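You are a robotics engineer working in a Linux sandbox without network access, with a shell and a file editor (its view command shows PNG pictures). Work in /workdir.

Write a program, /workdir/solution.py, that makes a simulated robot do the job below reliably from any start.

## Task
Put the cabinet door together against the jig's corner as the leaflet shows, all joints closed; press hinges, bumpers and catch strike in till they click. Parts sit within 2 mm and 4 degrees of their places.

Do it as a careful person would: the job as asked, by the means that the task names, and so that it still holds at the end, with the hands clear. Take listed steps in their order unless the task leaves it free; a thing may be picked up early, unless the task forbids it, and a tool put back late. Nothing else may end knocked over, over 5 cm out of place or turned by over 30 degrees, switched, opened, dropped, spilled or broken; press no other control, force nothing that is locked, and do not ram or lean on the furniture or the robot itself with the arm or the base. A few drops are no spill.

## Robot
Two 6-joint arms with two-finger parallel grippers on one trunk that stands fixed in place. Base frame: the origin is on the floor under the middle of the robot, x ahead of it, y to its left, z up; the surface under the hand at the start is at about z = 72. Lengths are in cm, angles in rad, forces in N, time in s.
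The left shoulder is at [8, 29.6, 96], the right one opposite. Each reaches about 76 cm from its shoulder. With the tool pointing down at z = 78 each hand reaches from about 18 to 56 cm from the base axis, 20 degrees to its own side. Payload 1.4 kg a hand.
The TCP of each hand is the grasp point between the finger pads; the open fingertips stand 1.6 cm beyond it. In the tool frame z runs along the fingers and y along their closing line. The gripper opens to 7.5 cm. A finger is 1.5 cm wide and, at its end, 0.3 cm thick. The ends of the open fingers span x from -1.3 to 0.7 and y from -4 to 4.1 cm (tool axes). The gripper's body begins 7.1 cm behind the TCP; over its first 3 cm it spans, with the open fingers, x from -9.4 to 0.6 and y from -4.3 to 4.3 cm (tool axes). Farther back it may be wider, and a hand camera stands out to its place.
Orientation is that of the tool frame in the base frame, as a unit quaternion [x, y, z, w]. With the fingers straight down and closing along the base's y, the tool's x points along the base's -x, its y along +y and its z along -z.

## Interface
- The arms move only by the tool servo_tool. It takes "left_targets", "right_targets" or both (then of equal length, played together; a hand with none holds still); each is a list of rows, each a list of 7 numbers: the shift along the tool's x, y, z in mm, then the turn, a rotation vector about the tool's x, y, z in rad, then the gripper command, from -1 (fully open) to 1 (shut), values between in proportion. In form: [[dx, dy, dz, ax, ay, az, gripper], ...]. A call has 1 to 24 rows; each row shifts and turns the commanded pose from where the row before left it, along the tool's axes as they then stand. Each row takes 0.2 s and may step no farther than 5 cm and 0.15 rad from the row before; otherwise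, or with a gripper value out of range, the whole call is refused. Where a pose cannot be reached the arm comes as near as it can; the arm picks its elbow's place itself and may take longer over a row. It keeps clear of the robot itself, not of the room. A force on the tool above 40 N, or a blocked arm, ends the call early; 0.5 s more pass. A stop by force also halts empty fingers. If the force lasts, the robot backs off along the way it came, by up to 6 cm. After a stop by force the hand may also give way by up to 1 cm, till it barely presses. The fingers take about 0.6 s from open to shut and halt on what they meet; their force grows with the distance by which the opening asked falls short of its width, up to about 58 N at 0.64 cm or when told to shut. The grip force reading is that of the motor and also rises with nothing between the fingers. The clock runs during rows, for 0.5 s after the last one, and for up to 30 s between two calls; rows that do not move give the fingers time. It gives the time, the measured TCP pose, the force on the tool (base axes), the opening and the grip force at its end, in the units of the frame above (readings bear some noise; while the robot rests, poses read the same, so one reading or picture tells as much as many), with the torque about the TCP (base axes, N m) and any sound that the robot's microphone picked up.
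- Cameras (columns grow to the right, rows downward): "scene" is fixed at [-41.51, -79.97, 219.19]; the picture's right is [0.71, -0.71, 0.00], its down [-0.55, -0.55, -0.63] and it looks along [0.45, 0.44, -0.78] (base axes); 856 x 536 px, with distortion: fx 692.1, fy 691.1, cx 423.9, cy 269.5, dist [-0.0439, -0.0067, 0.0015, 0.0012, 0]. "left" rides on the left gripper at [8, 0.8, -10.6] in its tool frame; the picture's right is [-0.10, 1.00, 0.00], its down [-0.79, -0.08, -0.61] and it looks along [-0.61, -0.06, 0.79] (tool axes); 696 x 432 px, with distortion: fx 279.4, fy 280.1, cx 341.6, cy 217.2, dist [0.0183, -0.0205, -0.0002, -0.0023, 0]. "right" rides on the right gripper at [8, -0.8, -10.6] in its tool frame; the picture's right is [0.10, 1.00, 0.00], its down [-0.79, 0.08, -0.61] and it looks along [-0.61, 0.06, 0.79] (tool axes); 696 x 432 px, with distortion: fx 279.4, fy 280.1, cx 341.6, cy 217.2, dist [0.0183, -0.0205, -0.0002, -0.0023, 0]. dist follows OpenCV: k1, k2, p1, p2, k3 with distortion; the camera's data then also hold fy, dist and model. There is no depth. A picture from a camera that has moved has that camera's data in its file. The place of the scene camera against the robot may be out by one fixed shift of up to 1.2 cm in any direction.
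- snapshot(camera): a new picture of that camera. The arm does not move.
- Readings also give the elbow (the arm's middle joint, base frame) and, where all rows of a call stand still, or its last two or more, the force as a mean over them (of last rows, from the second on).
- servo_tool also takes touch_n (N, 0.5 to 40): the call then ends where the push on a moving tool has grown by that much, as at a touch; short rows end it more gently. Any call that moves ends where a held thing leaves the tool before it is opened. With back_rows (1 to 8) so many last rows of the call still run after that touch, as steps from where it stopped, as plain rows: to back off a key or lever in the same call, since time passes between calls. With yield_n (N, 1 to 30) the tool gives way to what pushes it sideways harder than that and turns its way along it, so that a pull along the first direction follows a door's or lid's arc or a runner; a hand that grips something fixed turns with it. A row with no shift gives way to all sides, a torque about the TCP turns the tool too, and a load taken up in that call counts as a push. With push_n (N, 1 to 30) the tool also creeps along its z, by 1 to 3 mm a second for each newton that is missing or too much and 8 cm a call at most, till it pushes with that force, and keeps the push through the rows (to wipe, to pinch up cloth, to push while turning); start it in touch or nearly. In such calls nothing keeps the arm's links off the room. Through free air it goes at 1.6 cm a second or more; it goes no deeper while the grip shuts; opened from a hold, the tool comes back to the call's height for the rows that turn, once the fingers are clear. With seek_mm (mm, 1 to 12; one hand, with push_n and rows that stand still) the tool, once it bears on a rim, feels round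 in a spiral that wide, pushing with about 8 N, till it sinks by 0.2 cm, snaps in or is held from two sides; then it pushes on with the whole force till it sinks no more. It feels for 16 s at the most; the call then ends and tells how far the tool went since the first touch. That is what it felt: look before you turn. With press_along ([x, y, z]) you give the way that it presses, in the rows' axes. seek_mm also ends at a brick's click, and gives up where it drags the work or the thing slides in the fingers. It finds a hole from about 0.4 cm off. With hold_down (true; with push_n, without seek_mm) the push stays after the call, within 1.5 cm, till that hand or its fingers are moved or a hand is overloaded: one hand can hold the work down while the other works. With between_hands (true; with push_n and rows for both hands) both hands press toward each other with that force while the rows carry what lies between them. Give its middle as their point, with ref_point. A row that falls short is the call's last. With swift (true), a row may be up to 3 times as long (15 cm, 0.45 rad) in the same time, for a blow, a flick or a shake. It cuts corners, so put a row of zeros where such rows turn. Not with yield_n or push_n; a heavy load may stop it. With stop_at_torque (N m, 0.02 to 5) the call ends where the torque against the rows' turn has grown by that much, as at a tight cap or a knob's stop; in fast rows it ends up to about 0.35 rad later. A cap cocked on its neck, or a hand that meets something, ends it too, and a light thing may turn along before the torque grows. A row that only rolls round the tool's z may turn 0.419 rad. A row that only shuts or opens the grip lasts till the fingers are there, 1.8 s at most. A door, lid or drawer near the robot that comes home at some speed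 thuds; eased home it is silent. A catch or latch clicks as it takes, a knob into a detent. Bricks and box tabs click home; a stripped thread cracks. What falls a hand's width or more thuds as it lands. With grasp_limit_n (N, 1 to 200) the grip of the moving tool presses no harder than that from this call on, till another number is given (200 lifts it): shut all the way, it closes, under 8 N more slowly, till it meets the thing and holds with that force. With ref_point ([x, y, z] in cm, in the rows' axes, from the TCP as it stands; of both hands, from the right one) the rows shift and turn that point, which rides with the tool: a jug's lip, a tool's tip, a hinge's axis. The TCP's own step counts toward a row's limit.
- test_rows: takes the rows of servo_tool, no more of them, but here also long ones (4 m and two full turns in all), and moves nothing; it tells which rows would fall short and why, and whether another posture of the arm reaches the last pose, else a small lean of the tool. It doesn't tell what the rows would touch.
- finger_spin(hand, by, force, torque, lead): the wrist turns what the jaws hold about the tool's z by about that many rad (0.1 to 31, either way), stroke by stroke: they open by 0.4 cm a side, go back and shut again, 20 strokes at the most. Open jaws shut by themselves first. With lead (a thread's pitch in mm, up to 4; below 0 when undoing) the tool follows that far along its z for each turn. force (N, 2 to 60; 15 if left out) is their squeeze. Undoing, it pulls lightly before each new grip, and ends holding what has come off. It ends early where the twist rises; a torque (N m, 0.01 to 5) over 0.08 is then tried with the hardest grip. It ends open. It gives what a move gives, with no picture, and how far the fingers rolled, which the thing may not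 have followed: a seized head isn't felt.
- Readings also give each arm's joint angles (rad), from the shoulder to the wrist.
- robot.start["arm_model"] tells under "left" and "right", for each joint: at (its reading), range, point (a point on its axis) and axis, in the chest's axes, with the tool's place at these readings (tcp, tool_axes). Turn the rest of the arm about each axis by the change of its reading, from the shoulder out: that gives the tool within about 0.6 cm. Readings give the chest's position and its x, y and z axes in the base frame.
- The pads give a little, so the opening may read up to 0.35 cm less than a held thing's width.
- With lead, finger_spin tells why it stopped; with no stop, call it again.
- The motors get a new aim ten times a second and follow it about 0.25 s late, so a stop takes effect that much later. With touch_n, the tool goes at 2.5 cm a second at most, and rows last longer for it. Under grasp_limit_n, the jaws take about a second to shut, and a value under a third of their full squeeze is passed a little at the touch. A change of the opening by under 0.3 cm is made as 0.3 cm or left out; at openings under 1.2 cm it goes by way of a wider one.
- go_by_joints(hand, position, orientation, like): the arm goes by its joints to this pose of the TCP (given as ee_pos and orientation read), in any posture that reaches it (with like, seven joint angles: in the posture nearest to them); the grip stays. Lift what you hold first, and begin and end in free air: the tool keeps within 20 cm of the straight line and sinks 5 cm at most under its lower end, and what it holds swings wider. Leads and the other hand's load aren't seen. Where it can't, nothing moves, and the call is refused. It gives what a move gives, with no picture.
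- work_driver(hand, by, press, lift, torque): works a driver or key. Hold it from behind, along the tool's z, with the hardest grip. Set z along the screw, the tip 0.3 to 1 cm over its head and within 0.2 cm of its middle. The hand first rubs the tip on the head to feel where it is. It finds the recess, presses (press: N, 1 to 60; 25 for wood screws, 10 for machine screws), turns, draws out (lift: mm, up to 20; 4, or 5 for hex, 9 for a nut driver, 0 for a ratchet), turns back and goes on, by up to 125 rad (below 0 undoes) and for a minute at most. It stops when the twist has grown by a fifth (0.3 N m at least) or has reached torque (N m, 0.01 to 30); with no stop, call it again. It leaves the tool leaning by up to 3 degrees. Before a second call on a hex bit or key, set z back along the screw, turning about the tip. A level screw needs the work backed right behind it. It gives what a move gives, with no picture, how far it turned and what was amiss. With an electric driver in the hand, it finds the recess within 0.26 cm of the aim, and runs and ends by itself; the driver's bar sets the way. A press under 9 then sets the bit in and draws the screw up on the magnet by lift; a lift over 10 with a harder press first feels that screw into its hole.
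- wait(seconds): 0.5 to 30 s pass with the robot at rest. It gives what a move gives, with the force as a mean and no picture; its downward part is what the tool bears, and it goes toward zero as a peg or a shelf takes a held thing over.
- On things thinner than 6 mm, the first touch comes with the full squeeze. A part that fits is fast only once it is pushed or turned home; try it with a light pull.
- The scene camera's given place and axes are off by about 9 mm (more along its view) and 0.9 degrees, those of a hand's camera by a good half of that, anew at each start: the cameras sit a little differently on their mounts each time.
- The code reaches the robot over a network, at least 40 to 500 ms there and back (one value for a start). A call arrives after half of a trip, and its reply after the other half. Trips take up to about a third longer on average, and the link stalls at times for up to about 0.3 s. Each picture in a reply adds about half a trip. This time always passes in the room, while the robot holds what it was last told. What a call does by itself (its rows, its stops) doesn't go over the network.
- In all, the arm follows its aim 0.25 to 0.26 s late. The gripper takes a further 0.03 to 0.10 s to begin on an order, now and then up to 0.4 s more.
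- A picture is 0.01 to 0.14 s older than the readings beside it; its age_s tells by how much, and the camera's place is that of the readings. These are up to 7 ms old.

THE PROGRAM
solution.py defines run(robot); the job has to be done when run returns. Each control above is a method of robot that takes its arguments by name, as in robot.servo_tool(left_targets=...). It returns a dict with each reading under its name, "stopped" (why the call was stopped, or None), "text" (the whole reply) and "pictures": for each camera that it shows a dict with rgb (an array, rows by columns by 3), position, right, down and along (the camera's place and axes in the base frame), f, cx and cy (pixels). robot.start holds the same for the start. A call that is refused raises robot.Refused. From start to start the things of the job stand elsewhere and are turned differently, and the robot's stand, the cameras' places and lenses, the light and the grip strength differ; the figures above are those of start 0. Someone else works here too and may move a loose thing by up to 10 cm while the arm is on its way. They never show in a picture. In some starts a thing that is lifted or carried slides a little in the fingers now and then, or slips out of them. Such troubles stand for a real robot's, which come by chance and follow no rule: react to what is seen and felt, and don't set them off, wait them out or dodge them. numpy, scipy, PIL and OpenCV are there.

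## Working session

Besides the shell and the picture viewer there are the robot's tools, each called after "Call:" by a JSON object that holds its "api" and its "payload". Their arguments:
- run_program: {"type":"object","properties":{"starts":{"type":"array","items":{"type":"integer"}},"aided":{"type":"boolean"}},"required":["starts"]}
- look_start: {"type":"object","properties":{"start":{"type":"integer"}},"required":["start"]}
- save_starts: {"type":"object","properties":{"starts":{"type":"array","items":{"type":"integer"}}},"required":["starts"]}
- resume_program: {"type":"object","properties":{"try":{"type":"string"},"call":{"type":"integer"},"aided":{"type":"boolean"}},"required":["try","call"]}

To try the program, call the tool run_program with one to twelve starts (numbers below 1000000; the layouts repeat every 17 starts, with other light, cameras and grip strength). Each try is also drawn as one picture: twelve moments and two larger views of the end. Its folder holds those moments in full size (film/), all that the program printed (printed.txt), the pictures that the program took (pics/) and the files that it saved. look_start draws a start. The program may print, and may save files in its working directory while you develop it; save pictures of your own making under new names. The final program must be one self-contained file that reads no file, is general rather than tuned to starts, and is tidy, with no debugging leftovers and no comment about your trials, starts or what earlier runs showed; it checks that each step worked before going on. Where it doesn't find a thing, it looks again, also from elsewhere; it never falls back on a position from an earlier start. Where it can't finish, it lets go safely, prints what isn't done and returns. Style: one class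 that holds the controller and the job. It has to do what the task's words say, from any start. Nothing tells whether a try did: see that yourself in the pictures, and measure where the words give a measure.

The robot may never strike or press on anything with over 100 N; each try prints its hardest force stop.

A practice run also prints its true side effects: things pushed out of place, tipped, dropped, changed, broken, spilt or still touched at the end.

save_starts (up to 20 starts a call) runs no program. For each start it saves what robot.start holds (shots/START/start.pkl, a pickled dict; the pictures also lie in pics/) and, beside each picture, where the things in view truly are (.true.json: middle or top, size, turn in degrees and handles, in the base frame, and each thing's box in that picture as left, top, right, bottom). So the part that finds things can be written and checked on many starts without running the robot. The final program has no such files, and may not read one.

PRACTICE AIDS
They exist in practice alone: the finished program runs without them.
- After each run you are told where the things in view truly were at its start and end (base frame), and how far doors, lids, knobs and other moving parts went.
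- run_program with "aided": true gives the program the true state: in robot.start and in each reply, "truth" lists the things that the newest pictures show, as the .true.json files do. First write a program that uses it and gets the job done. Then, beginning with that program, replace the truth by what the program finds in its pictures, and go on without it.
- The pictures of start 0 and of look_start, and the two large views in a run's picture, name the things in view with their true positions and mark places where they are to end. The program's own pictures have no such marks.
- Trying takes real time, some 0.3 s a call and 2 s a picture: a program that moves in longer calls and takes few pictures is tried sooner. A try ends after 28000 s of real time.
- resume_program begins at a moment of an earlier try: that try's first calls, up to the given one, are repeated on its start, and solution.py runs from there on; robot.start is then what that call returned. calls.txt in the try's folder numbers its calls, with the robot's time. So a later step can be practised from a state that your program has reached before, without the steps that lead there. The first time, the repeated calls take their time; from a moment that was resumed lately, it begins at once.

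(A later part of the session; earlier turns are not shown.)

```bash
cd /workdir/dev/src; cat 00_head* 10_robot* 15_parts*
```

```text
"""Puts the plank door together in its jig and presses its hardware in.

Lengths are in cm. A pose is a 4 x 4 matrix in the base frame; most functions also take stacks of them.
The arms' readings are a few degrees off, so the job begins by calibrating both arms and their cameras
from pictures. Every part is then found in pictures, carried, pushed home and measured again.
"""
import itertools
from types import SimpleNamespace

import cv2
import numpy as np
from scipy import linalg, ndimage, optimize, sparse
from scipy.sparse.csgraph import connected_components
from scipy.spatial import ConvexHull
from scipy.spatial.transform import Rotation

X, Y, Z = np.eye(3)


# ---------------------------------------------------------------- poses

def pose(shift=(0, 0, 0), turn=(0, 0, 0)):
    """The pose with this position and rotation vector."""
    shift, turn = np.broadcast_arrays(np.asarray(shift, float), np.asarray(turn, float))
    frame = np.zeros(shift.shape[:-1] + (4, 4))
    frame[..., :3, :3] = Rotation.from_rotvec(np.array(turn).reshape(-1, 3)).as_matrix().reshape(shift.shape + (3,))
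    frame[..., :3, 3] = shift
    frame[..., 3, 3] = 1
    return frame


def turned(axis, degrees):
    return pose(turn=np.multiply.outer(np.radians(degrees), axis))


def inv(frame):
    back = np.zeros_like(frame)
    back[..., :3, :3] = np.swapaxes(frame[..., :3, :3], -1, -2)
    back[..., :3, 3:] = -back[..., :3, :3] @ frame[..., :3, 3:]
    back[..., 3, 3] = 1
    return back


def apply(frame, points):
    return np.asarray(points) @ np.swapaxes(frame[..., :3, :3], -1, -2) + frame[..., None, :3, 3]


def rotvec(frame):
    return Rotation.from_matrix(frame[..., :3, :3].reshape(-1, 3, 3)).as_rotvec().reshape(frame.shape[:-2] + (3,))


def nudged(frame, twist):
    """The pose shifted and turned about its own origin, both in base axes."""
    moved = pose(turn=twist[..., 3:]) @ frame
    moved[..., :3, 3] = frame[..., :3, 3] + twist[..., :3]
    return moved


def twist_between(start, end):
    return np.concatenate([end[..., :3, 3] - start[..., :3, 3], rotvec(end @ inv(start))], -1)


def carried(start, end):
    """The matrix that turns a twist about one point into the same twist about another."""
    return np.block([[np.eye(3), np.cross(end - start, np.eye(3))], [np.zeros((3, 3)), np.eye(3)]])


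def length(vectors):
    return np.linalg.norm(vectors, axis=-1)


def unit(vectors):
    return vectors / np.maximum(length(vectors), 1e-9)[..., None]


def grid(*axes):
    """All combinations of the given coordinates, one to a row."""
    return np.stack(np.meshgrid(*axes, indexing="ij"), -1).reshape(-1, len(axes)).astype(float)


# ---------------------------------------------------------------- the robot (the right arm mirrors the left)

HANDS = {"left": 1, "right": -1}
LINKS = np.array([[6, 30, 96], [2, 0, 0], [0, 0, 26.4], [24.5, 0, 6], [0, 0, -7.4], [0, 0, 0]])
AXES = np.array([-Z, Y, Y, Y, X, Z])
ZEROS = np.array([0, 0, 1, 1, 1, 0]) * np.pi / 2
LIMITS = np.array([[-2.583, -1.536, 0.3, -1.536, 0.035, -2.059], [3.019, 2.059, 3.054, 1.536, 3.107, 2.059]])
WRIST = np.array([-4.4, 0, -16.63])
LINK_WEIGHTS = 9.8 * np.array([1.5, 1.0, 0.45, 0.4, 0.7])
DOWN = turned(Y, 180)
FULL_OPENING = 7.5
FRICTION = np.array([3, 6, 5.5, 5, 4.5, 4]) / 1000  # how far each joint trails its command
STIFFNESS = np.array([75, 75, 75, 11, 11, 10]) * 100  # N cm for each rad that a joint is off its command
FINGERTIP = np.array([-0.15, 0, 1.5])

# A finger's sections: z, the x of its sloping edge, and its thickness. Its straight edge lies at FINGER_FRONT.
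FINGER_FRONT = 0.57
FINGER = np.array([[1.6, -0.9, 0.27], [0.9, -1.2, 0.38], [-0.4, -2.3, 0.57], [-1.6, -3.4, 0.86], [-2.4, -4.2, 1.15],
                   [-6.0, -8.4, 2.5], [-7.1, -9.4, 2.6]])
# Straight edges of the fingers' outline as the left camera sees it: the finger's side and two points.
FINGER_EDGES = np.array([
    [-1, 0.609, -2.380, -5.216, 0.603, -0.888, -1.665], [-1, 0.575, -0.625, -0.594, 0.578, -0.273, 1.335],
    [-1, -1.188, 0.000, 0.785, -3.973, -0.163, -2.320], [-1, 0.421, -2.475, -6.256, -1.277, -2.474, -6.257],
    [1, 0.568, 0.874, -1.566, 0.570, 2.175, -4.661], [1, 0.547, 0.292, 1.336, 0.554, 0.602, -0.407],
    [1, -1.033, -0.007, 0.949, -3.364, 0.107, -1.641], [1, 0.387, 2.465, -5.747, 0.389, 2.466, -6.721],
    [1, 0.153, 2.531, -6.939, -0.582, 2.537, -6.935], [1, 0.628, -1.481, -6.440, 0.611, -2.730, -6.430]])

# Each joint truly stands off its reading by a constant, by its give under load and by its backlash.
JOINT_ERRORS = np.array([[0] * 6, [0, 5e-4, 7e-4, 8e-3, 11e-3, 9e-3], [24e-4, 5e-4, 5e-4, 10e-4, 15e-4, 5e-4]])
JOINT_ERROR_SPREAD = np.array([[1e-4, 0.007, 0.007, 0.035, 0.035, 0.035], [1e-4] * 3 + [1e-3] * 3, [4e-4] * 6])
MOUNT_SPREAD = np.repeat([0.8, 0.012], 3)
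VIEW_SPREAD = np.repeat([0.03, 0.0008], 3)


def mirrored(hand, frame):
    flip = np.array([1, HANDS[hand], 1, 1])
    return frame * flip * flip[:, None]


def aimed(x, y, z, yaw=0, pitch=0, lean=0):
    """A tool pose: fingers down, then leant to the left, pitched outward and turned about the vertical."""
    return pose([x, y, z]) @ turned(Z, yaw) @ turned(Y, -pitch) @ turned(X, lean) @ DOWN


def drawn_mount(hand):
    """The camera's pose in the tool frame by the robot's data."""
    side = HANDS[hand]
    right, along = np.array([-0.0975 * side, 0.9952, 0]), np.array([-0.6083, -0.0596 * side, 0.7915])
    axes = np.column_stack([right, np.cross(along, right), along])
    return pose([8, 0.8 * side, -10.6], Rotation.from_matrix(axes).as_rotvec())


def forward(hand, joints):
    """The frames of the six joints and of the tool."""
    frame, frames = np.eye(4), []
    for i in range(6):
        frame = frame @ pose(LINKS[i], np.multiply.outer(joints[..., i] - ZEROS[i], AXES[i]))
        frames.append(frame)
    frames.append(frame @ DOWN @ pose(-WRIST))
    return mirrored(hand, np.stack(frames, -3))


def inverse(hand, tool):
    """The joint angles for a tool pose, elbow up. Out of reach, the elbow's angle falls outside its limits."""
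    link = mirrored(hand, tool) @ pose(WRIST) @ DOWN
    x, y, z = np.moveaxis(link[..., :3, 3] - LINKS[0], -1, 0)
    swing = -np.arctan2(y, x)
    wrist = pose(turn=np.multiply.outer(swing, Z)) @ link
    pitch = np.arctan2(wrist[..., 0, 2], wrist[..., 2, 2])
    out = np.hypot(x, y) - LINKS[1, 0] - LINKS[4, 2] * np.sin(pitch)
    up = z - LINKS[4, 2] * np.cos(pitch)
    upper, fore = length(LINKS[2]), length(LINKS[3])
    bend = np.arccos(np.clip((out ** 2 + up ** 2 - upper ** 2 - fore ** 2) / (2 * upper * fore), -1, 1))
    lift = np.arctan2(out, up) - np.arctan2(fore * np.sin(bend), upper + fore * np.cos(bend))
    elbow = bend + np.arctan2(LINKS[3, 2], LINKS[3, 0])
    side = np.pi / 2 - np.arcsin(np.clip(wrist[..., 1, 2], -1, 1))
    roll = np.arctan2(wrist[..., 1, 0], wrist[..., 1, 1])
    return np.stack([swing, lift, elbow, pitch + np.pi - lift - elbow, side, roll], -1)


def slack(joints):
    """How far the joint nearest to a limit is from it."""
    return np.minimum(joints - LIMITS[0], LIMITS[1] - joints).min(-1)


def jacobian(hand, frames, point):
    """For each joint, the twist that it gives to a point riding with the tool."""
    axes = HANDS[hand] * np.einsum("...jik,jk->...ji", frames[..., :6, :3, :3], AXES * [1, HANDS[hand], 1])
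    return np.concatenate([np.cross(axes, point[..., None, :] - frames[..., :6, :3, 3]), axes], -1)


def error_terms(hand, joints, drift):
    """What JOINT_ERRORS are multiplied by; drift is the way that each joint last moved."""
    frames = forward(hand, joints)
    origins = frames[..., :3, 3]
    centres = [(origins[..., i, :] + origins[..., i + 1, :]) / 2 for i in range(1, 5)]
    centres.append(apply(frames[..., 6, :, :], [[WRIST[0], 0, -10]])[..., 0, :])
    torque = -sum(weight / 100 * jacobian(hand, frames, centre)[..., 2] * (np.arange(6) <= i + 1)
                  for i, (weight, centre) in enumerate(zip(LINK_WEIGHTS, centres)))
    return np.stack([np.ones_like(torque), torque, np.clip(torque / 0.05 - drift, -1, 1)], -2)


def finger_points(opening, sections=FINGER, across=(0, 1)):
    """Points on the outer and inner faces of both fingers, in the tool frame."""
    points = np.array([[FINGER_FRONT + (back - FINGER_FRONT) * part, opening / 2 + layer * thickness * (1 - part / 2), z]
                       for z, back, thickness in sections for part in across for layer in (0, 1)])
    return np.stack([points, points * [1, -1, 1]])


def base_of(arm):
    return pose(arm.state[24:27], arm.state[27:30])


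def joints_for(arm, tools):
    """The joint angles that the arm reads with its tool truly at these poses, but for its give."""
    return inverse(arm.hand, inv(base_of(arm)) @ tools) - arm.state[:6]


def off_body(points):
    """How far points in the robot's frame are from its platform, the arms' feet and the mast."""
    x, y, z = np.moveaxis(points, -1, 0)
    above = np.minimum(z - 85, np.minimum(np.hypot(x - 6, np.abs(y) - 30) - 7, np.hypot(x, y) - 9))
    return np.maximum(np.maximum(x - 16.8, np.abs(y) - 44.5), above)


def eased(count):
    parts = np.linspace(0, 1, count + 1)
    return 0.4 * parts + 0.6 * parts ** 2 * (3 - 2 * parts)


def between(arm, start, end, parts):
    """Poses on the straight line between two, turning as the joints would."""
    parts = parts[:, None]
    joints = joints_for(arm, start) * (1 - parts) + joints_for(arm, end) * parts
    path = base_of(arm) @ forward(arm.hand, joints + arm.state[:6])[:, -1]
    path[:, :3, 3] = start[:3, 3] * (1 - parts) + end[:3, 3] * parts
    return path


def reachable_steps(start, path):
    """The path with its first poses drawn toward the start, so that no step is longer than a row may be."""
    path = path.copy()
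    for i, goal in enumerate(path):
        step = twist_between(start, goal)
        start = path[i] = nudged(start, step / max(1, length(step[:3]) / 4.9, length(step[3:]) / 0.148))
    return path


# ---------------------------------------------------------------- the parts
# The jig's frame is the world: its origin is the inner corner on the plate, x runs to the far fence, y to the left one.

BENCH = -0.6
TABLE, WOOD, WHITE, PLATE, METAL, RUBBER = range(6)


def box(x, y, z, bevel=0.0):
    cuts = (1 - np.eye(3)) * bevel if bevel else np.zeros((1, 3))
    return np.concatenate([grid(*([low + cut, high - cut] for (low, high), cut in zip((x, y, z), row))) for row in cuts])


def lathe(profile, x=0.0, y=0.0, sides=16):
    """Points round an upright axis; the profile lists radii and heights."""
    angles = np.arange(sides) * 2 * np.pi / sides
    return np.array([[x + r * np.cos(angle), y - r * np.sin(angle), z] for r, z in profile for angle in angles])


def rim(corners, closed=True, spacing=0.45, trim=0.25):
    """Points and directions along a polygon's sides. Seen from above, the light face lies to their left."""
    corners, rows = np.asarray(corners, float), []
    for start, end in zip(corners[:None if closed else -1], np.roll(corners, -1, 0)):
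        span = length(end - start)
        places = np.linspace(trim, span - trim, int(span / spacing) + 1) if span > 3 * trim else [span / 2]
        rows += [[start + (end - start) * place / span, (end - start) / span] for place in places]
    return np.array(rows)


def top_rim(piece):
    (x0, y0, _), (x1, y1, z) = piece.min(0), piece.max(0)
    return rim([[x0, y0, z], [x1, y0, z], [x1, y1, z], [x0, y1, z]])


def shape(name, colour, pieces, rests=(0,), rims=None, turns=1, **more):
    """A kind of thing: convex pieces, the tilts about its y at which it rests, and the turns that leave it the same."""
    points = np.concatenate(pieces)
    rests = np.array([pose(-apply(tilt, points)[:, 2].min() * Z) @ tilt for tilt in turned(Y, rests)])
    faces = [np.unique(ConvexHull(piece).equations.round(5), axis=0) for piece in pieces]
    return SimpleNamespace(name=name, colour=colour, pieces=pieces, faces=faces, points=points, rests=rests, rims=rims,
                           middle=(points.min(0) + points.max(0)) / 2, turns=turned(Z, np.arange(turns) * 360 / turns), **more)


def board(name, colour, size, holes=(), groove=None, tongues=()):
    """A flat part with holes (x, y, radius) in its top. Its marks are spots that look darker than those beside them."""
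    half = np.array(size) / 2
    body = box(*np.column_stack([-half, half]))
    rims = [top_rim(body)] + [rim(lathe([(r, half[2])], x, y, 24 if r > 1 else 8)) for x, y, r in holes]
    marks = [[[x, y, half[2]], (r + 0.5) * X, Z] for x, y, r in holes]
    if groove is not None:
        along = np.cross(groove, Z) * half
        marks += [[groove * half + along * part + 0.1 * Z, 0.58 * Z, groove] for part in (-0.7, -0.35, 0, 0.35, 0.7)]
    return shape(name, colour, [body, *tongues], rims=np.concatenate(rims), turns=1 if marks else 2, half=half,
                 marks=np.array(marks))


HINGE_STILE = board("hinge stile", WOOD, (5.5, 28, 1.9), groove=-X,
                    holes=[hole for y in (-8, 8) for hole in ((0.5, y, 1.75), (-0.45, y - 2.35, 0.4), (-0.45, y + 2.35, 0.4))])
CATCH_STILE = board("catch stile", WOOD, (5.5, 28, 1.9), groove=X, holes=[(-1, y, 0.41) for y in (-11.5, 0, 11.5)])
RAIL = board("rail", WOOD, (12, 5, 1.9), groove=-Y, tongues=[box((-6.7, 6.7), (-1.75, 2.5), (-0.3, 0.3))])
PLANK = board("plank", WHITE, (4.4, 19.4, 0.6))
BLOCK = board("block", WOOD, (2.5, 13, 1.5))
HINGE = shape("hinge", METAL, rests=(0, -105), pieces=[
    lathe([(1.53, -1.2), (1.73, -0.95), (1.73, 0)]), lathe([(1.88, 0), (1.88, 0.1)]), box((-1.9, 0.3), (-3.1, 3.1), (0, 0.1)),
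    *(lathe([(0.28, -1), (0.39, -0.8), (0.39, 0)], -0.95, y, 8) for y in (-2.35, 2.35)),
    box((0.27, 0.95), (-0.64, 0.64), (0, 2)), box((-0.1, 1.3), (-0.85, 0.85), (1.5, 6.6), 0.12)])
BUMPER = shape("bumper", RUBBER, rests=(-90, 0, 180), turns=24, pieces=[
    lathe([(0.7, 0), (0.7, 0.85), (0.5, 1.1)]), lathe([(0.3, -0.9), (0.4, -0.75), (0.4, 0)])])
STRIKE = shape("catch strike", METAL, rests=(0, -90, 180), turns=24, pieces=[
    lathe([(0.9, 0), (0.9, 0.93), (0.84, 1)]), lathe([(0.32, -0.8), (0.4, -0.68), (0.4, 0)])])
STRIPS = [box((-16.72, -6.3), (y - 0.6, y + 0.6), (0, 0.62)) for y in (-9, -19)]
FENCES = [box((0, 1.5), (-30.5, 1.5), (0, 1.2)), box((-26.5, 0), (0, 1.5), (0, 1.2))]
JIG = shape("jig", PLATE, [box((-26.5, 1.5), (-30.5, 1.5), (BENCH, 0)), *STRIPS, *FENCES], rims=np.concatenate(
    [*map(top_rim, STRIPS), rim([[-0.5, -30.5, 0], [-26.5, -30.5, 0], [-26.5, -0.5, 0]], False),
     rim([[0.07, -0.5, 0], [0.07, -29.5, 0]], False)]))
LEAN = np.array([0.47, 0, 0.883])
LEAFLET = shape("leaflet", WHITE, [np.concatenate([grid(np.linspace(-21.3, 21.3, 9), np.linspace(0, 30, 7), [-0.3]) @ [Y, LEAN, X],
                                                   grid([5, 10, 15, 19], [-21.3, 21.3], [0, 0.3])])],
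                rims=rim([21 * Y + 14 * LEAN, 21 * Y, -21 * Y, -21 * Y + 14 * LEAN], False))
BOARDS = HINGE_STILE, CATCH_STILE, RAIL, RAIL, PLANK, PLANK, PLANK
HARDWARE = HINGE, HINGE, BUMPER, BUMPER, STRIKE
LOOK_ALIKE = {WOOD: [WOOD], WHITE: [WHITE], METAL: [WHITE, METAL, RUBBER], RUBBER: [METAL, RUBBER]}


def thing_at(kind, frame):
    return SimpleNamespace(kind=kind, pose=frame)
```

```bash
cd /workdir/dev/src; cat 20_pictures* 25_fit*
```

```text
# ---------------------------------------------------------------- pictures

BENCH_TONE = np.float32([55, 100, 128])
# By material: how its tones step at its outline, from outside to inside.
TINTS = {WOOD: [2, 0, 0], WHITE: [1, 0.5, 0], PLATE: [2, 0, 0], METAL: [0, 1, 0], RUBBER: [-0.3, 1, 0]}


def pixels(view, local):
    """Where points given in the camera's frame appear in its picture."""
    depth = np.maximum(local[..., 2], 0.5)
    x, y = local[..., 0] / depth, local[..., 1] / depth
    k1, k2, p1, p2 = view.distortion[:4].tolist()
    r = np.minimum(x * x + y * y, 3.2)
    gain = 1 + r * (k1 + r * k2)
    (fx, _, cx), (_, fy, cy) = view.lens[:2].tolist()
    return np.stack([fx * (x * gain + 2 * p1 * x * y + p2 * (r + 2 * x * x)) + cx,
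                     fy * (y * gain + p1 * (r + 2 * y * y) + 2 * p2 * x * y) + cy], -1).astype(np.float32)


def sample(image, spots, mode=cv2.INTER_LINEAR):
    """The image's values at these pixel positions; zero outside it."""
    flat = spots.reshape(-1, 2).astype(np.float32)
    padded = np.concatenate([flat, np.zeros((1024 - len(flat) % 1024, 2), np.float32)]).reshape(-1, 1024, 2)
    values = cv2.remap(image, padded, None, mode).reshape(-1, *image.shape[2:])[:len(flat)]
    return values.reshape(spots.shape[:-1] + image.shape[2:])


def project(view, points):
    """Pixels of base-frame points, and which of them the picture shows clear of the gripper."""
    back = inv(view.pose).astype(points.dtype)
    local = points @ back[:3, :3].T + back[:3, 3]
    spots = pixels(view, local)
    return spots, (local[..., 2] > 1) & (sample(view.clear, spots, cv2.INTER_NEAREST) > 0)


def rays(view, spots):
    """Directions of these pixels in the camera's frame, at unit depth."""
    flat = cv2.undistortPointsIter(np.asarray(spots, float).reshape(-1, 1, 2), view.lens, view.distortion, None, None,
                                   (cv2.TERM_CRITERIA_COUNT, 20, 0)).reshape(-1, 2)
    return np.column_stack([flat, np.ones(len(flat))])


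def paint(image, view, pieces, value, margin=0):
    """Fills in the outlines of convex pieces given in the camera's frame."""
    for piece in pieces:
        outline = cv2.convexHull(np.round(pixels(view, piece) * 8).astype(np.int32))
        cv2.fillConvexPoly(image, outline, value, shift=3)
        if margin:
            cv2.polylines(image, [outline], True, value, 2 * margin, shift=3)
    return image


def clear_of_gripper(view, mount):
    """The mask of pixels that show neither the camera's own gripper nor the lens's rim."""
    rows, columns = view.rgb.shape[:2]
    mask = np.zeros((rows, columns), np.uint8)
    cv2.circle(mask, (columns // 2, rows // 2), int(1.3 * view.lens[0, 0]), 1, -1)
    mask[:2], mask[-2:], mask[:, :2], mask[:, -2:] = 0, 0, 0, 0
    pieces = [side for i in range(len(FINGER) - 1) for side in finger_points(view.opening, FINGER[i:i + 2])]
    pieces.append(grid([-9.4, 0.8], [-4.6, 4.6], [-9, -6.3]))
    return paint(mask, view, [apply(inv(mount), piece) for piece in pieces], 0, margin=3)


def log_tones(rgb):
    """Brightness, blueness and greenness, as logarithms: a shadow changes the first one alone."""
    logs = np.log(rgb.astype(np.float32) + 6)
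    return logs @ np.array([[1 / 3, -1, -0.5], [1 / 3, 0, 1], [1 / 3, 1, -0.5]], np.float32)


def bench_tone(views, points):
    """The log_tones of the bench top, the brownest thing among these points, as one camera sees it."""
    sights = [(view, *project(view, points)) for view in views]
    tones = log_tones(np.concatenate([sample(cv2.blur(view.rgb, (3, 3)), spots[seen]) for view, spots, seen in sights]))
    brown = np.abs(tones[:, 1] - np.percentile(tones[:, 1], 12)) < 0.06
    return np.median(tones[brown], 0)


def toned(rgb, bench):
    """The picture in brightness, blueness and greenness, scaled so that the bench top reads BENCH_TONE."""
    tones = log_tones(cv2.GaussianBlur(rgb.astype(np.float32), (0, 0), 0.6)) - bench
    tones[..., 0] = np.exp(tones[..., 0]) - 1
    return np.clip(BENCH_TONE + 0.5 + tones * np.float32([BENCH_TONE[0], 100, 100]), 0, 255).astype(np.uint8)


def likeness(tones, colour):
    """From 0 to 1, how much these tones look like that material."""
    light, blue, green = np.moveaxis(tones.astype(np.float32) - BENCH_TONE, -1, 0)

    def above(values, low, high):
        return np.clip((values - low) / (high - low), 0, 1)

    if colour == TABLE:
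        return above(blue, 30, 15) * above(green, -11, -6)
    if colour == WOOD:
        return above(light + blue, -10, 90) * above(blue, 48, 36)
    if colour == WHITE:
        return above(light, 5, 50) * above(blue, 30, 45)
    if colour == PLATE:
        return above(green, -4, -10) * above(light, 10, -15)
    if colour == METAL:
        return above(blue - 22 * above(light, 5, -25), 25, 45)
    return above(blue, 45, 70) * above(light, 10, -10)


def plane(low, high, step, z):
    """A level grid of points, x along the rows and y along the columns."""
    xs, ys = np.arange(low[0], high[0], step), np.arange(low[1], high[1], step)
    return grid(xs, ys, [z]).astype(np.float32).reshape(len(xs), len(ys), 3)


# ---------------------------------------------------------------- calibration

def outline_distance(rgb):
    """Signed distance in pixels to the outline of the dark gripper before a light wall, at threefold size."""
    grey = cv2.resize(rgb.mean(2, dtype=np.float32), None, fx=3, fy=3, interpolation=cv2.INTER_CUBIC)
    split = cv2.threshold(rgb.mean(2).astype(np.uint8), 0, 1, cv2.THRESH_OTSU)[0]
    low, high = (cv2.blur(spread(grey, np.ones((25, 25))), (9, 9)) for spread in (cv2.erode, cv2.dilate))
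    dark = grey < np.where((low < split) & (high > split) & (high - low > 70), (low + high) / 2, split)
    outlines = cv2.findContours(dark.astype(np.uint8), cv2.RETR_EXTERNAL, cv2.CHAIN_APPROX_NONE)[0]
    inside = cv2.drawContours(np.zeros(dark.shape, np.uint8), [max(outlines, key=cv2.contourArea)], -1, 1, -1)
    distance = cv2.distanceTransform(1 - inside, cv2.DIST_L2, 5) - cv2.distanceTransform(inside, cv2.DIST_L2, 5)
    return cv2.GaussianBlur(distance + inside - np.float32(0.5), (0, 0), 1.2) / 3


def mount_from_fingers(hand, views):
    """The twist from the drawn to the true camera mount by the fingers' outline, and the misfit in pixels."""
    maps = [outline_distance(view.rgb) for view in views]
    along = np.linspace(0, 1, 7)[:, None, None]
    edges = FINGER_EDGES[:, 1:4] * (1 - along) + FINGER_EDGES[:, 4:] * along

    def misfit(scaled):
        back, parts = inv(nudged(drawn_mount(hand), scaled * MOUNT_SPREAD)), []
        for view, distance in zip(views, maps):
            points = (edges + FINGER_EDGES[:, :1] * view.opening / 2 * Y).reshape(-1, 3) * [1, HANDS[hand], 1]
            spots = pixels(view, apply(back, points)) * 3 + 1
            parts.append(ndimage.map_coordinates(distance, spots.T[::-1], order=1, mode="nearest"))
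        return np.concatenate(parts + [0.3 * scaled])

    def slopes(scaled):
        return optimize.approx_fprime(scaled, misfit, 0.01)

    fit = optimize.least_squares(misfit, np.zeros(6), slopes, loss="soft_l1", f_scale=0.5)
    return fit.x * MOUNT_SPREAD, np.percentile(np.abs(fit.fun), 80)


def matched_features(views, level):
    """Features of the bench in all views: the view and the ray of each, and the pairs that look alike."""
    sift = cv2.SIFT_create(contrastThreshold=0.015, edgeThreshold=6, enable_precise_upscale=True)
    found = []
    for view in views:
        y = view.pose[1, 3]
        points = plane([14, y - 33], [76, y + 33], 0.12, level)
        spots, seen = project(view, points)
        flat = sample(cv2.cvtColor(view.rgb, cv2.COLOR_RGB2GRAY), spots, cv2.INTER_CUBIC)
        keys = sift.detect(flat, cv2.erode(seen.astype(np.uint8), np.ones((11, 11))))
        keys = [cv2.KeyPoint(*key.pt, key.size, 0, key.response, key.octave)
                for key in {key.pt: key for key in keys if key.size < 12}.values()]
        looks = sift.compute(flat, keys)[1]
        at = np.array([key.pt for key in keys])
        places = points[0, 0] + np.column_stack([at[:, ::-1] * 0.12, np.zeros(len(at))])
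        found.append((places, rays(view, project(view, places)[0]), np.sqrt(looks / looks.sum(1, keepdims=True))))
    first = np.cumsum([0] + [len(places) for places, _, _ in found])
    pairs = []
    for (i, a), (j, b) in itertools.combinations(enumerate(found), 2):
        alike = (a[2] @ b[2].T) * (length(a[0][:, None] - b[0]) < 8)
        rows, best = np.arange(len(alike)), alike.argmax(1)
        second, top = np.partition(alike, -2)[:, -2:].T
        good = (alike.argmax(0)[best] == rows) & (top > 0.9) & (1 - top < 0.55 * (1 - second))
        if good.sum() >= 8:
            pairs.append(np.column_stack([first[i] + rows[good], first[j] + best[good]]))
    owners = np.repeat(np.arange(len(views)), np.diff(first))
    return owners, np.concatenate([ray for _, ray, _ in found]), np.concatenate(pairs)


def true_frames(hand, state, joints, terms):
    """The frames of forward by a calibration state: the joints' errors, the camera mount's, then the robot's pose."""
    return pose(state[24:27], state[27:30]) @ forward(hand, joints + (terms * state[:18].reshape(3, 6)).sum(-2))


def modelled_cameras(views, state):
    """Camera poses and their derivatives by the state, which goes on with a small twist for each view."""
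    hand, terms = views[0].hand, np.array([view.terms for view in views])
    frames = true_frames(hand, state, np.array([view.joints for view in views]), terms)
    cameras = frames[:, -1] @ nudged(drawn_mount(hand), state[18:24])
    by_joints = np.tile(jacobian(hand, frames, cameras[:, :3, 3]).transpose(0, 2, 1), 3) * terms.reshape(-1, 1, 18)
    by_base = [carried(state[24:27], camera[:3, 3]) for camera in cameras]
    slopes = np.concatenate([by_joints, np.kron(np.eye(2), frames[:, -1, :3, :3]), by_base], 2).reshape(-1, 30)
    return nudged(cameras, state[30:].reshape(-1, 6)), np.hstack([slopes, np.eye(len(slopes))])


def adjust_bundle(views, state, prior, spread, sightings, level, level_spread, scales):
    """Fits the state and the landmarks to sightings (view, landmark, ray).

    Returns them, the state's information matrix and each sighting's misfit in pixels.
    """
    owners, marks, directions = sightings
    count, rows, focal = marks.max() + 1, np.arange(len(marks) + 1), views[0].lens[0, 0]
    cameras = modelled_cameras(views, state)[0][owners]
    sight = np.einsum("nij,nj->ni", cameras[:, :3, :3], directions)
    hits = cameras[:, :3, 3] + sight * ((level - cameras[:, 2, 3]) / sight[:, 2])[:, None]
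    points = np.column_stack([np.bincount(marks, column) / np.bincount(marks) for column in hits.T])
    for scale in scales:
        cameras, slopes = modelled_cameras(views, state)
        turn, reach = cameras[owners, :3, :3], points[marks] - cameras[owners, :3, 3]
        local = np.einsum("nji,nj->ni", turn, reach)
        image = local[:, :2] / local[:, 2:]
        error = (directions[:, :2] - image) * focal
        weight = 2 / scale / np.sqrt(1 + (length(error) / scale) ** 2)
        by_point = (np.eye(3)[:2] - image[:, :, None] * Z) @ turn.transpose(0, 2, 1)
        by_point *= (weight * focal / local[:, 2])[:, None, None]
        by_camera = np.concatenate([-by_point, np.cross(by_point, reach[:, None])], 2)
        blocks = np.tile(np.diag([0.01, 0.01, level_spread ** -2]), (count, 1, 1))
        np.add.at(blocks, marks, by_point.transpose(0, 2, 1) @ by_point)
        undo = sparse.bsr_matrix((np.linalg.inv(blocks), np.arange(count), np.arange(count + 1)))
        by_point = sparse.bsr_matrix((by_point, marks, rows))
        by_camera = sparse.bsr_matrix((by_camera, owners, rows), (2 * len(marks), 6 * len(views)))
        pull, mixed = (error * weight[:, None]).ravel(), by_camera.T @ by_point
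        point_pull = by_point.T @ pull + np.outer(level - points[:, 2], Z).ravel() / level_spread ** 2
        normal = slopes.T @ (by_camera.T @ by_camera - mixed @ undo @ mixed.T).toarray() @ slopes
        drive = slopes.T @ (by_camera.T @ pull - mixed @ (undo @ point_pull))
        normal += np.diag(spread ** -2)
        step = np.linalg.solve(normal, drive + (prior - state) / spread ** 2)
        state = state + step
        points += (undo @ (point_pull - mixed.T @ (slopes @ step))).reshape(-1, 3)
    return state, points, normal, length(error)


def calibration(views, mount, level):
    """The state of modelled_cameras that explains how the bench looks in one arm's views, and its information matrix."""
    prior = np.r_[JOINT_ERRORS.ravel(), mount, np.zeros(6 + 6 * len(views))]
    spread = np.r_[JOINT_ERROR_SPREAD.ravel(), np.repeat([0.015, 0.0007, 1e-5, 1e-6], 3), np.tile(VIEW_SPREAD, len(views))]
    owners, directions, pairs = matched_features(views, level)
    ends = pairs.ravel()
    sightings = owners[ends], np.arange(len(ends)) // 2, directions[ends]
    state, points, _, misfit = adjust_bundle(views, prior, prior, spread, sightings, level, 1.0, np.geomspace(60, 3, 9))
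    pairs = pairs[(misfit.reshape(-1, 2).max(1) < 2.5) & (np.abs(points[:, 2] - level) < 3)]
    tracks = connected_components(sparse.coo_matrix((np.ones(len(pairs)), pairs.T), (len(owners),) * 2), False)[1]
    sizes, seen_from = np.bincount(tracks), np.bincount(np.unique(np.column_stack([tracks, owners]), axis=0)[:, 0])
    keep = ((sizes >= 3) & (sizes == seen_from))[tracks]
    sightings = owners[keep], np.unique(tracks[keep], return_inverse=True)[1], directions[keep]
    scales = np.r_[np.geomspace(4, 0.6, 6), [0.6] * 5]
    state, _, information, _ = adjust_bundle(views, state, prior, spread, sightings, level, 100.0, scales)
    information[24:30] = information[:, 24:30] = 0
    return state, information
# ---------------------------------------------------------------- fitting a part's edges to pictures

def silhouette(view, pieces, local):
    """Points and directions, in the part's frame, along the outline of its convex pieces at this pose."""
    flats = [pixels(view, apply(local, piece)) for piece in pieces]
    hulls = [cv2.convexHull(flat, clockwise=True, returnPoints=False)[:, 0] for flat in flats]
    rows = []
    for i, (piece, flat, hull) in enumerate(zip(pieces, flats, hulls)):
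        ring = np.append(hull, hull[0])
        travelled = np.r_[0, np.cumsum(length(np.diff(flat[ring], axis=0)))]
        marks = np.arange(1, travelled[-1], max(3, travelled[-1] / 60))
        side = np.searchsorted(travelled, marks) - 1
        direction = np.diff(piece[ring], axis=0)[side]
        points = piece[ring[side]] + direction * ((marks - travelled[side]) / np.diff(travelled)[side])[:, None]
        spots, outside = pixels(view, apply(local, points)), np.ones(len(points), bool)
        for j, other in enumerate(hulls):
            if j != i:
                corners = flats[j][other]
                inward = unit(np.roll(corners, -1, 0) - corners)[:, ::-1] * [1, -1]
                outside &= ((spots[:, None] - corners) * inward).sum(2).min(1) < -1
        rows.append(np.stack([points, unit(direction)], 1)[outside])
    return np.concatenate(rows)


def edge_matches(view, kind, frame, reach):
    """Looks across each visible edge of the model, this many cm either way, for steps in the picture's tones.

    Returns the edges' points, pixels and outward normals, and for each its steps' offsets and strengths.
    """
    local = inv(view.pose) @ frame
    edges = silhouette(view, kind.pieces, local) if kind.rims is None else kind.rims
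    edges = edges[project(view, apply(frame, edges[:, 0]))[1]]
    spots = pixels(view, apply(local, edges[:, 0]))
    along = unit(pixels(view, apply(local, edges[:, 0] + 0.05 * edges[:, 1])) - spots)
    normals = along[:, ::-1] * [-1, 1]
    span = np.clip(reach * view.lens[0, 0] / length(local[:3, 3]), 3, 24)
    offsets = np.arange(-round(span) - 1, round(span) + 1.1, 0.5)
    lines = spots[:, None] + normals[:, None] * offsets[:, None]
    profile = np.mean([sample(view.tones, lines + along[:, None] * k) for k in (-1.2, 0, 1.2)], 0, np.float32)
    steps = (profile[:, :-3] - profile[:, 3:]) / 1.5
    # The lens blurs in linear light, so an edge lies nearer to its bright side than the steepest step does.
    light = profile[:, :-3, 0] + profile[:, 3:, 0]
    steps[..., 0] *= 1.1 * light / (ndimage.maximum_filter1d(light, 11) + 1)
    slope = np.maximum(steps @ TINTS[kind.colour], 0.4 * length(steps))
    before, peak, after = slope[:, :-2], slope[:, 1:-1], slope[:, 2:]
    strength = peak ** 3 / (peak ** 3 + 8 ** 3) * (peak >= before) * (peak > after)
    strength *= sample(view.clear, lines[:, 2:-3], cv2.INTER_NEAREST)
    if kind.rims is not None:
        strength[:, 1:] *= np.cumprod(1 - 0.6 * strength, 1)[:, :-1]
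    found = offsets[2:-3] + 0.25 + 0.25 * np.clip((after - before) / (2 * peak - before - after + 1e-6), -1, 1)
    return edges[:, 0], spots, normals, found, strength


def edge_equations(view, frame, matches, blur):
    """Normal equations for the twist that takes the frame's edges to their matches, and which are there already."""
    points, spots, normals, found, strength = matches
    points = apply(frame, points)
    local = apply(inv(view.pose), points)
    scale = view.lens[0, 0] / length(local)[:, None]
    gaps = found - ((pixels(view, local) - spots) * normals).sum(1, keepdims=True)
    likely = strength * np.exp(-0.5 * (gaps / np.maximum(blur * scale, 0.8)) ** 2)
    weight = likely.sum(1) / (likely.sum(1) + 0.1) / (1 + (0.06 * scale[:, 0]) ** 2)
    error = (likely * gaps).sum(1) / (likely.sum(1) + 1e-9)
    across = np.column_stack([normals, -(normals * local[:, :2]).sum(1) / local[:, 2]]) @ view.pose[:3, :3].T
    rows = np.column_stack([across, np.cross(points - frame[:3, 3], across)]) * view.lens[0, 0] / local[:, 2:]
    hits = np.minimum(2 * (strength * (np.abs(gaps) < np.maximum(1.2, 0.07 * scale))).sum(1), 1)
    return rows.T * weight @ rows, rows.T @ (weight * error), hits


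def stages(reach):
    """How far edges are looked for, and how widely their matches are then weighed, from coarse to fine."""
    return (reach, np.array([0.6, 0.4, 0.25]) * reach), (reach / 2, np.array([0.15, 0.08, 0.05]) * reach), (0.15, [0.02] * 2)


def fit_edges(kind, guess, views, freedom, reach=0.6):
    """The pose near the guess at which the model's edges lie on the pictures', and the share of them that do.

    The rows of freedom are the twists by which the guess may be off.
    """
    state = np.zeros(len(freedom))
    for span, blurs in stages(reach):
        matches = [edge_matches(view, kind, nudged(guess, state @ freedom), span) for view in views]
        for blur in blurs:
            frame = nudged(guess, state @ freedom)
            normal, drive, hits = zip(*(edge_equations(view, frame, *pair, blur) for view, *pair in zip(views, matches)))
            normal = freedom @ sum(normal) @ freedom.T + np.eye(len(state))
            state = state + np.linalg.solve(normal, freedom @ sum(drive) - state)
    return nudged(guess, state @ freedom), np.concatenate([*hits, np.zeros(5)]).mean()


def best_fit(kind, guesses, views, freedom, reach):
    return max((fit_edges(kind, guess, views, freedom, reach) for guess in guesses), key=lambda fit: fit[1])


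def loose(shift, height, tilt, yaw):
    """How far a pose may be off: level shift and height in cm, tilt and yaw in degrees."""
    return np.diag([shift, shift, height, *np.radians([tilt, tilt, yaw])])


def registration(views, prior, information, things):
    """The calibration state that also puts the edges of things (kind, pose, freedom) where the views show them."""
    ends = np.cumsum([len(prior)] + [len(freedom) for _, _, freedom in things])
    information = linalg.block_diag(information, np.eye(ends[-1] - ends[0]))
    state = prior = np.r_[prior, np.zeros(ends[-1] - ends[0])]
    columns = np.eye(len(state))
    for span, blurs in stages(0.5):
        matches = {}
        for blur in blurs:
            cameras, slopes = modelled_cameras(views, state[:ends[0]])
            normal, drive = information.copy(), information @ (prior - state)
            for (i, view), (j, (kind, guess, freedom)) in itertools.product(enumerate(views), enumerate(things)):
                own = freedom.T @ columns[ends[j]:ends[j + 1]]
                view.pose, frame = cameras[i], nudged(guess, own @ state)
                if (i, j) not in matches:
                    matches[i, j] = edge_matches(view, kind, frame, span)
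                square, pull, _ = edge_equations(view, frame, matches[i, j], blur)
                rows = own - carried(view.pose[:3, 3], frame[:3, 3]) @ slopes[6 * i:6 * i + 6] @ columns[:ends[0]]
                normal += rows.T @ square @ rows
                drive += rows.T @ pull
            state = state + np.linalg.solve(normal, drive)
    return state[:ends[0]]
```

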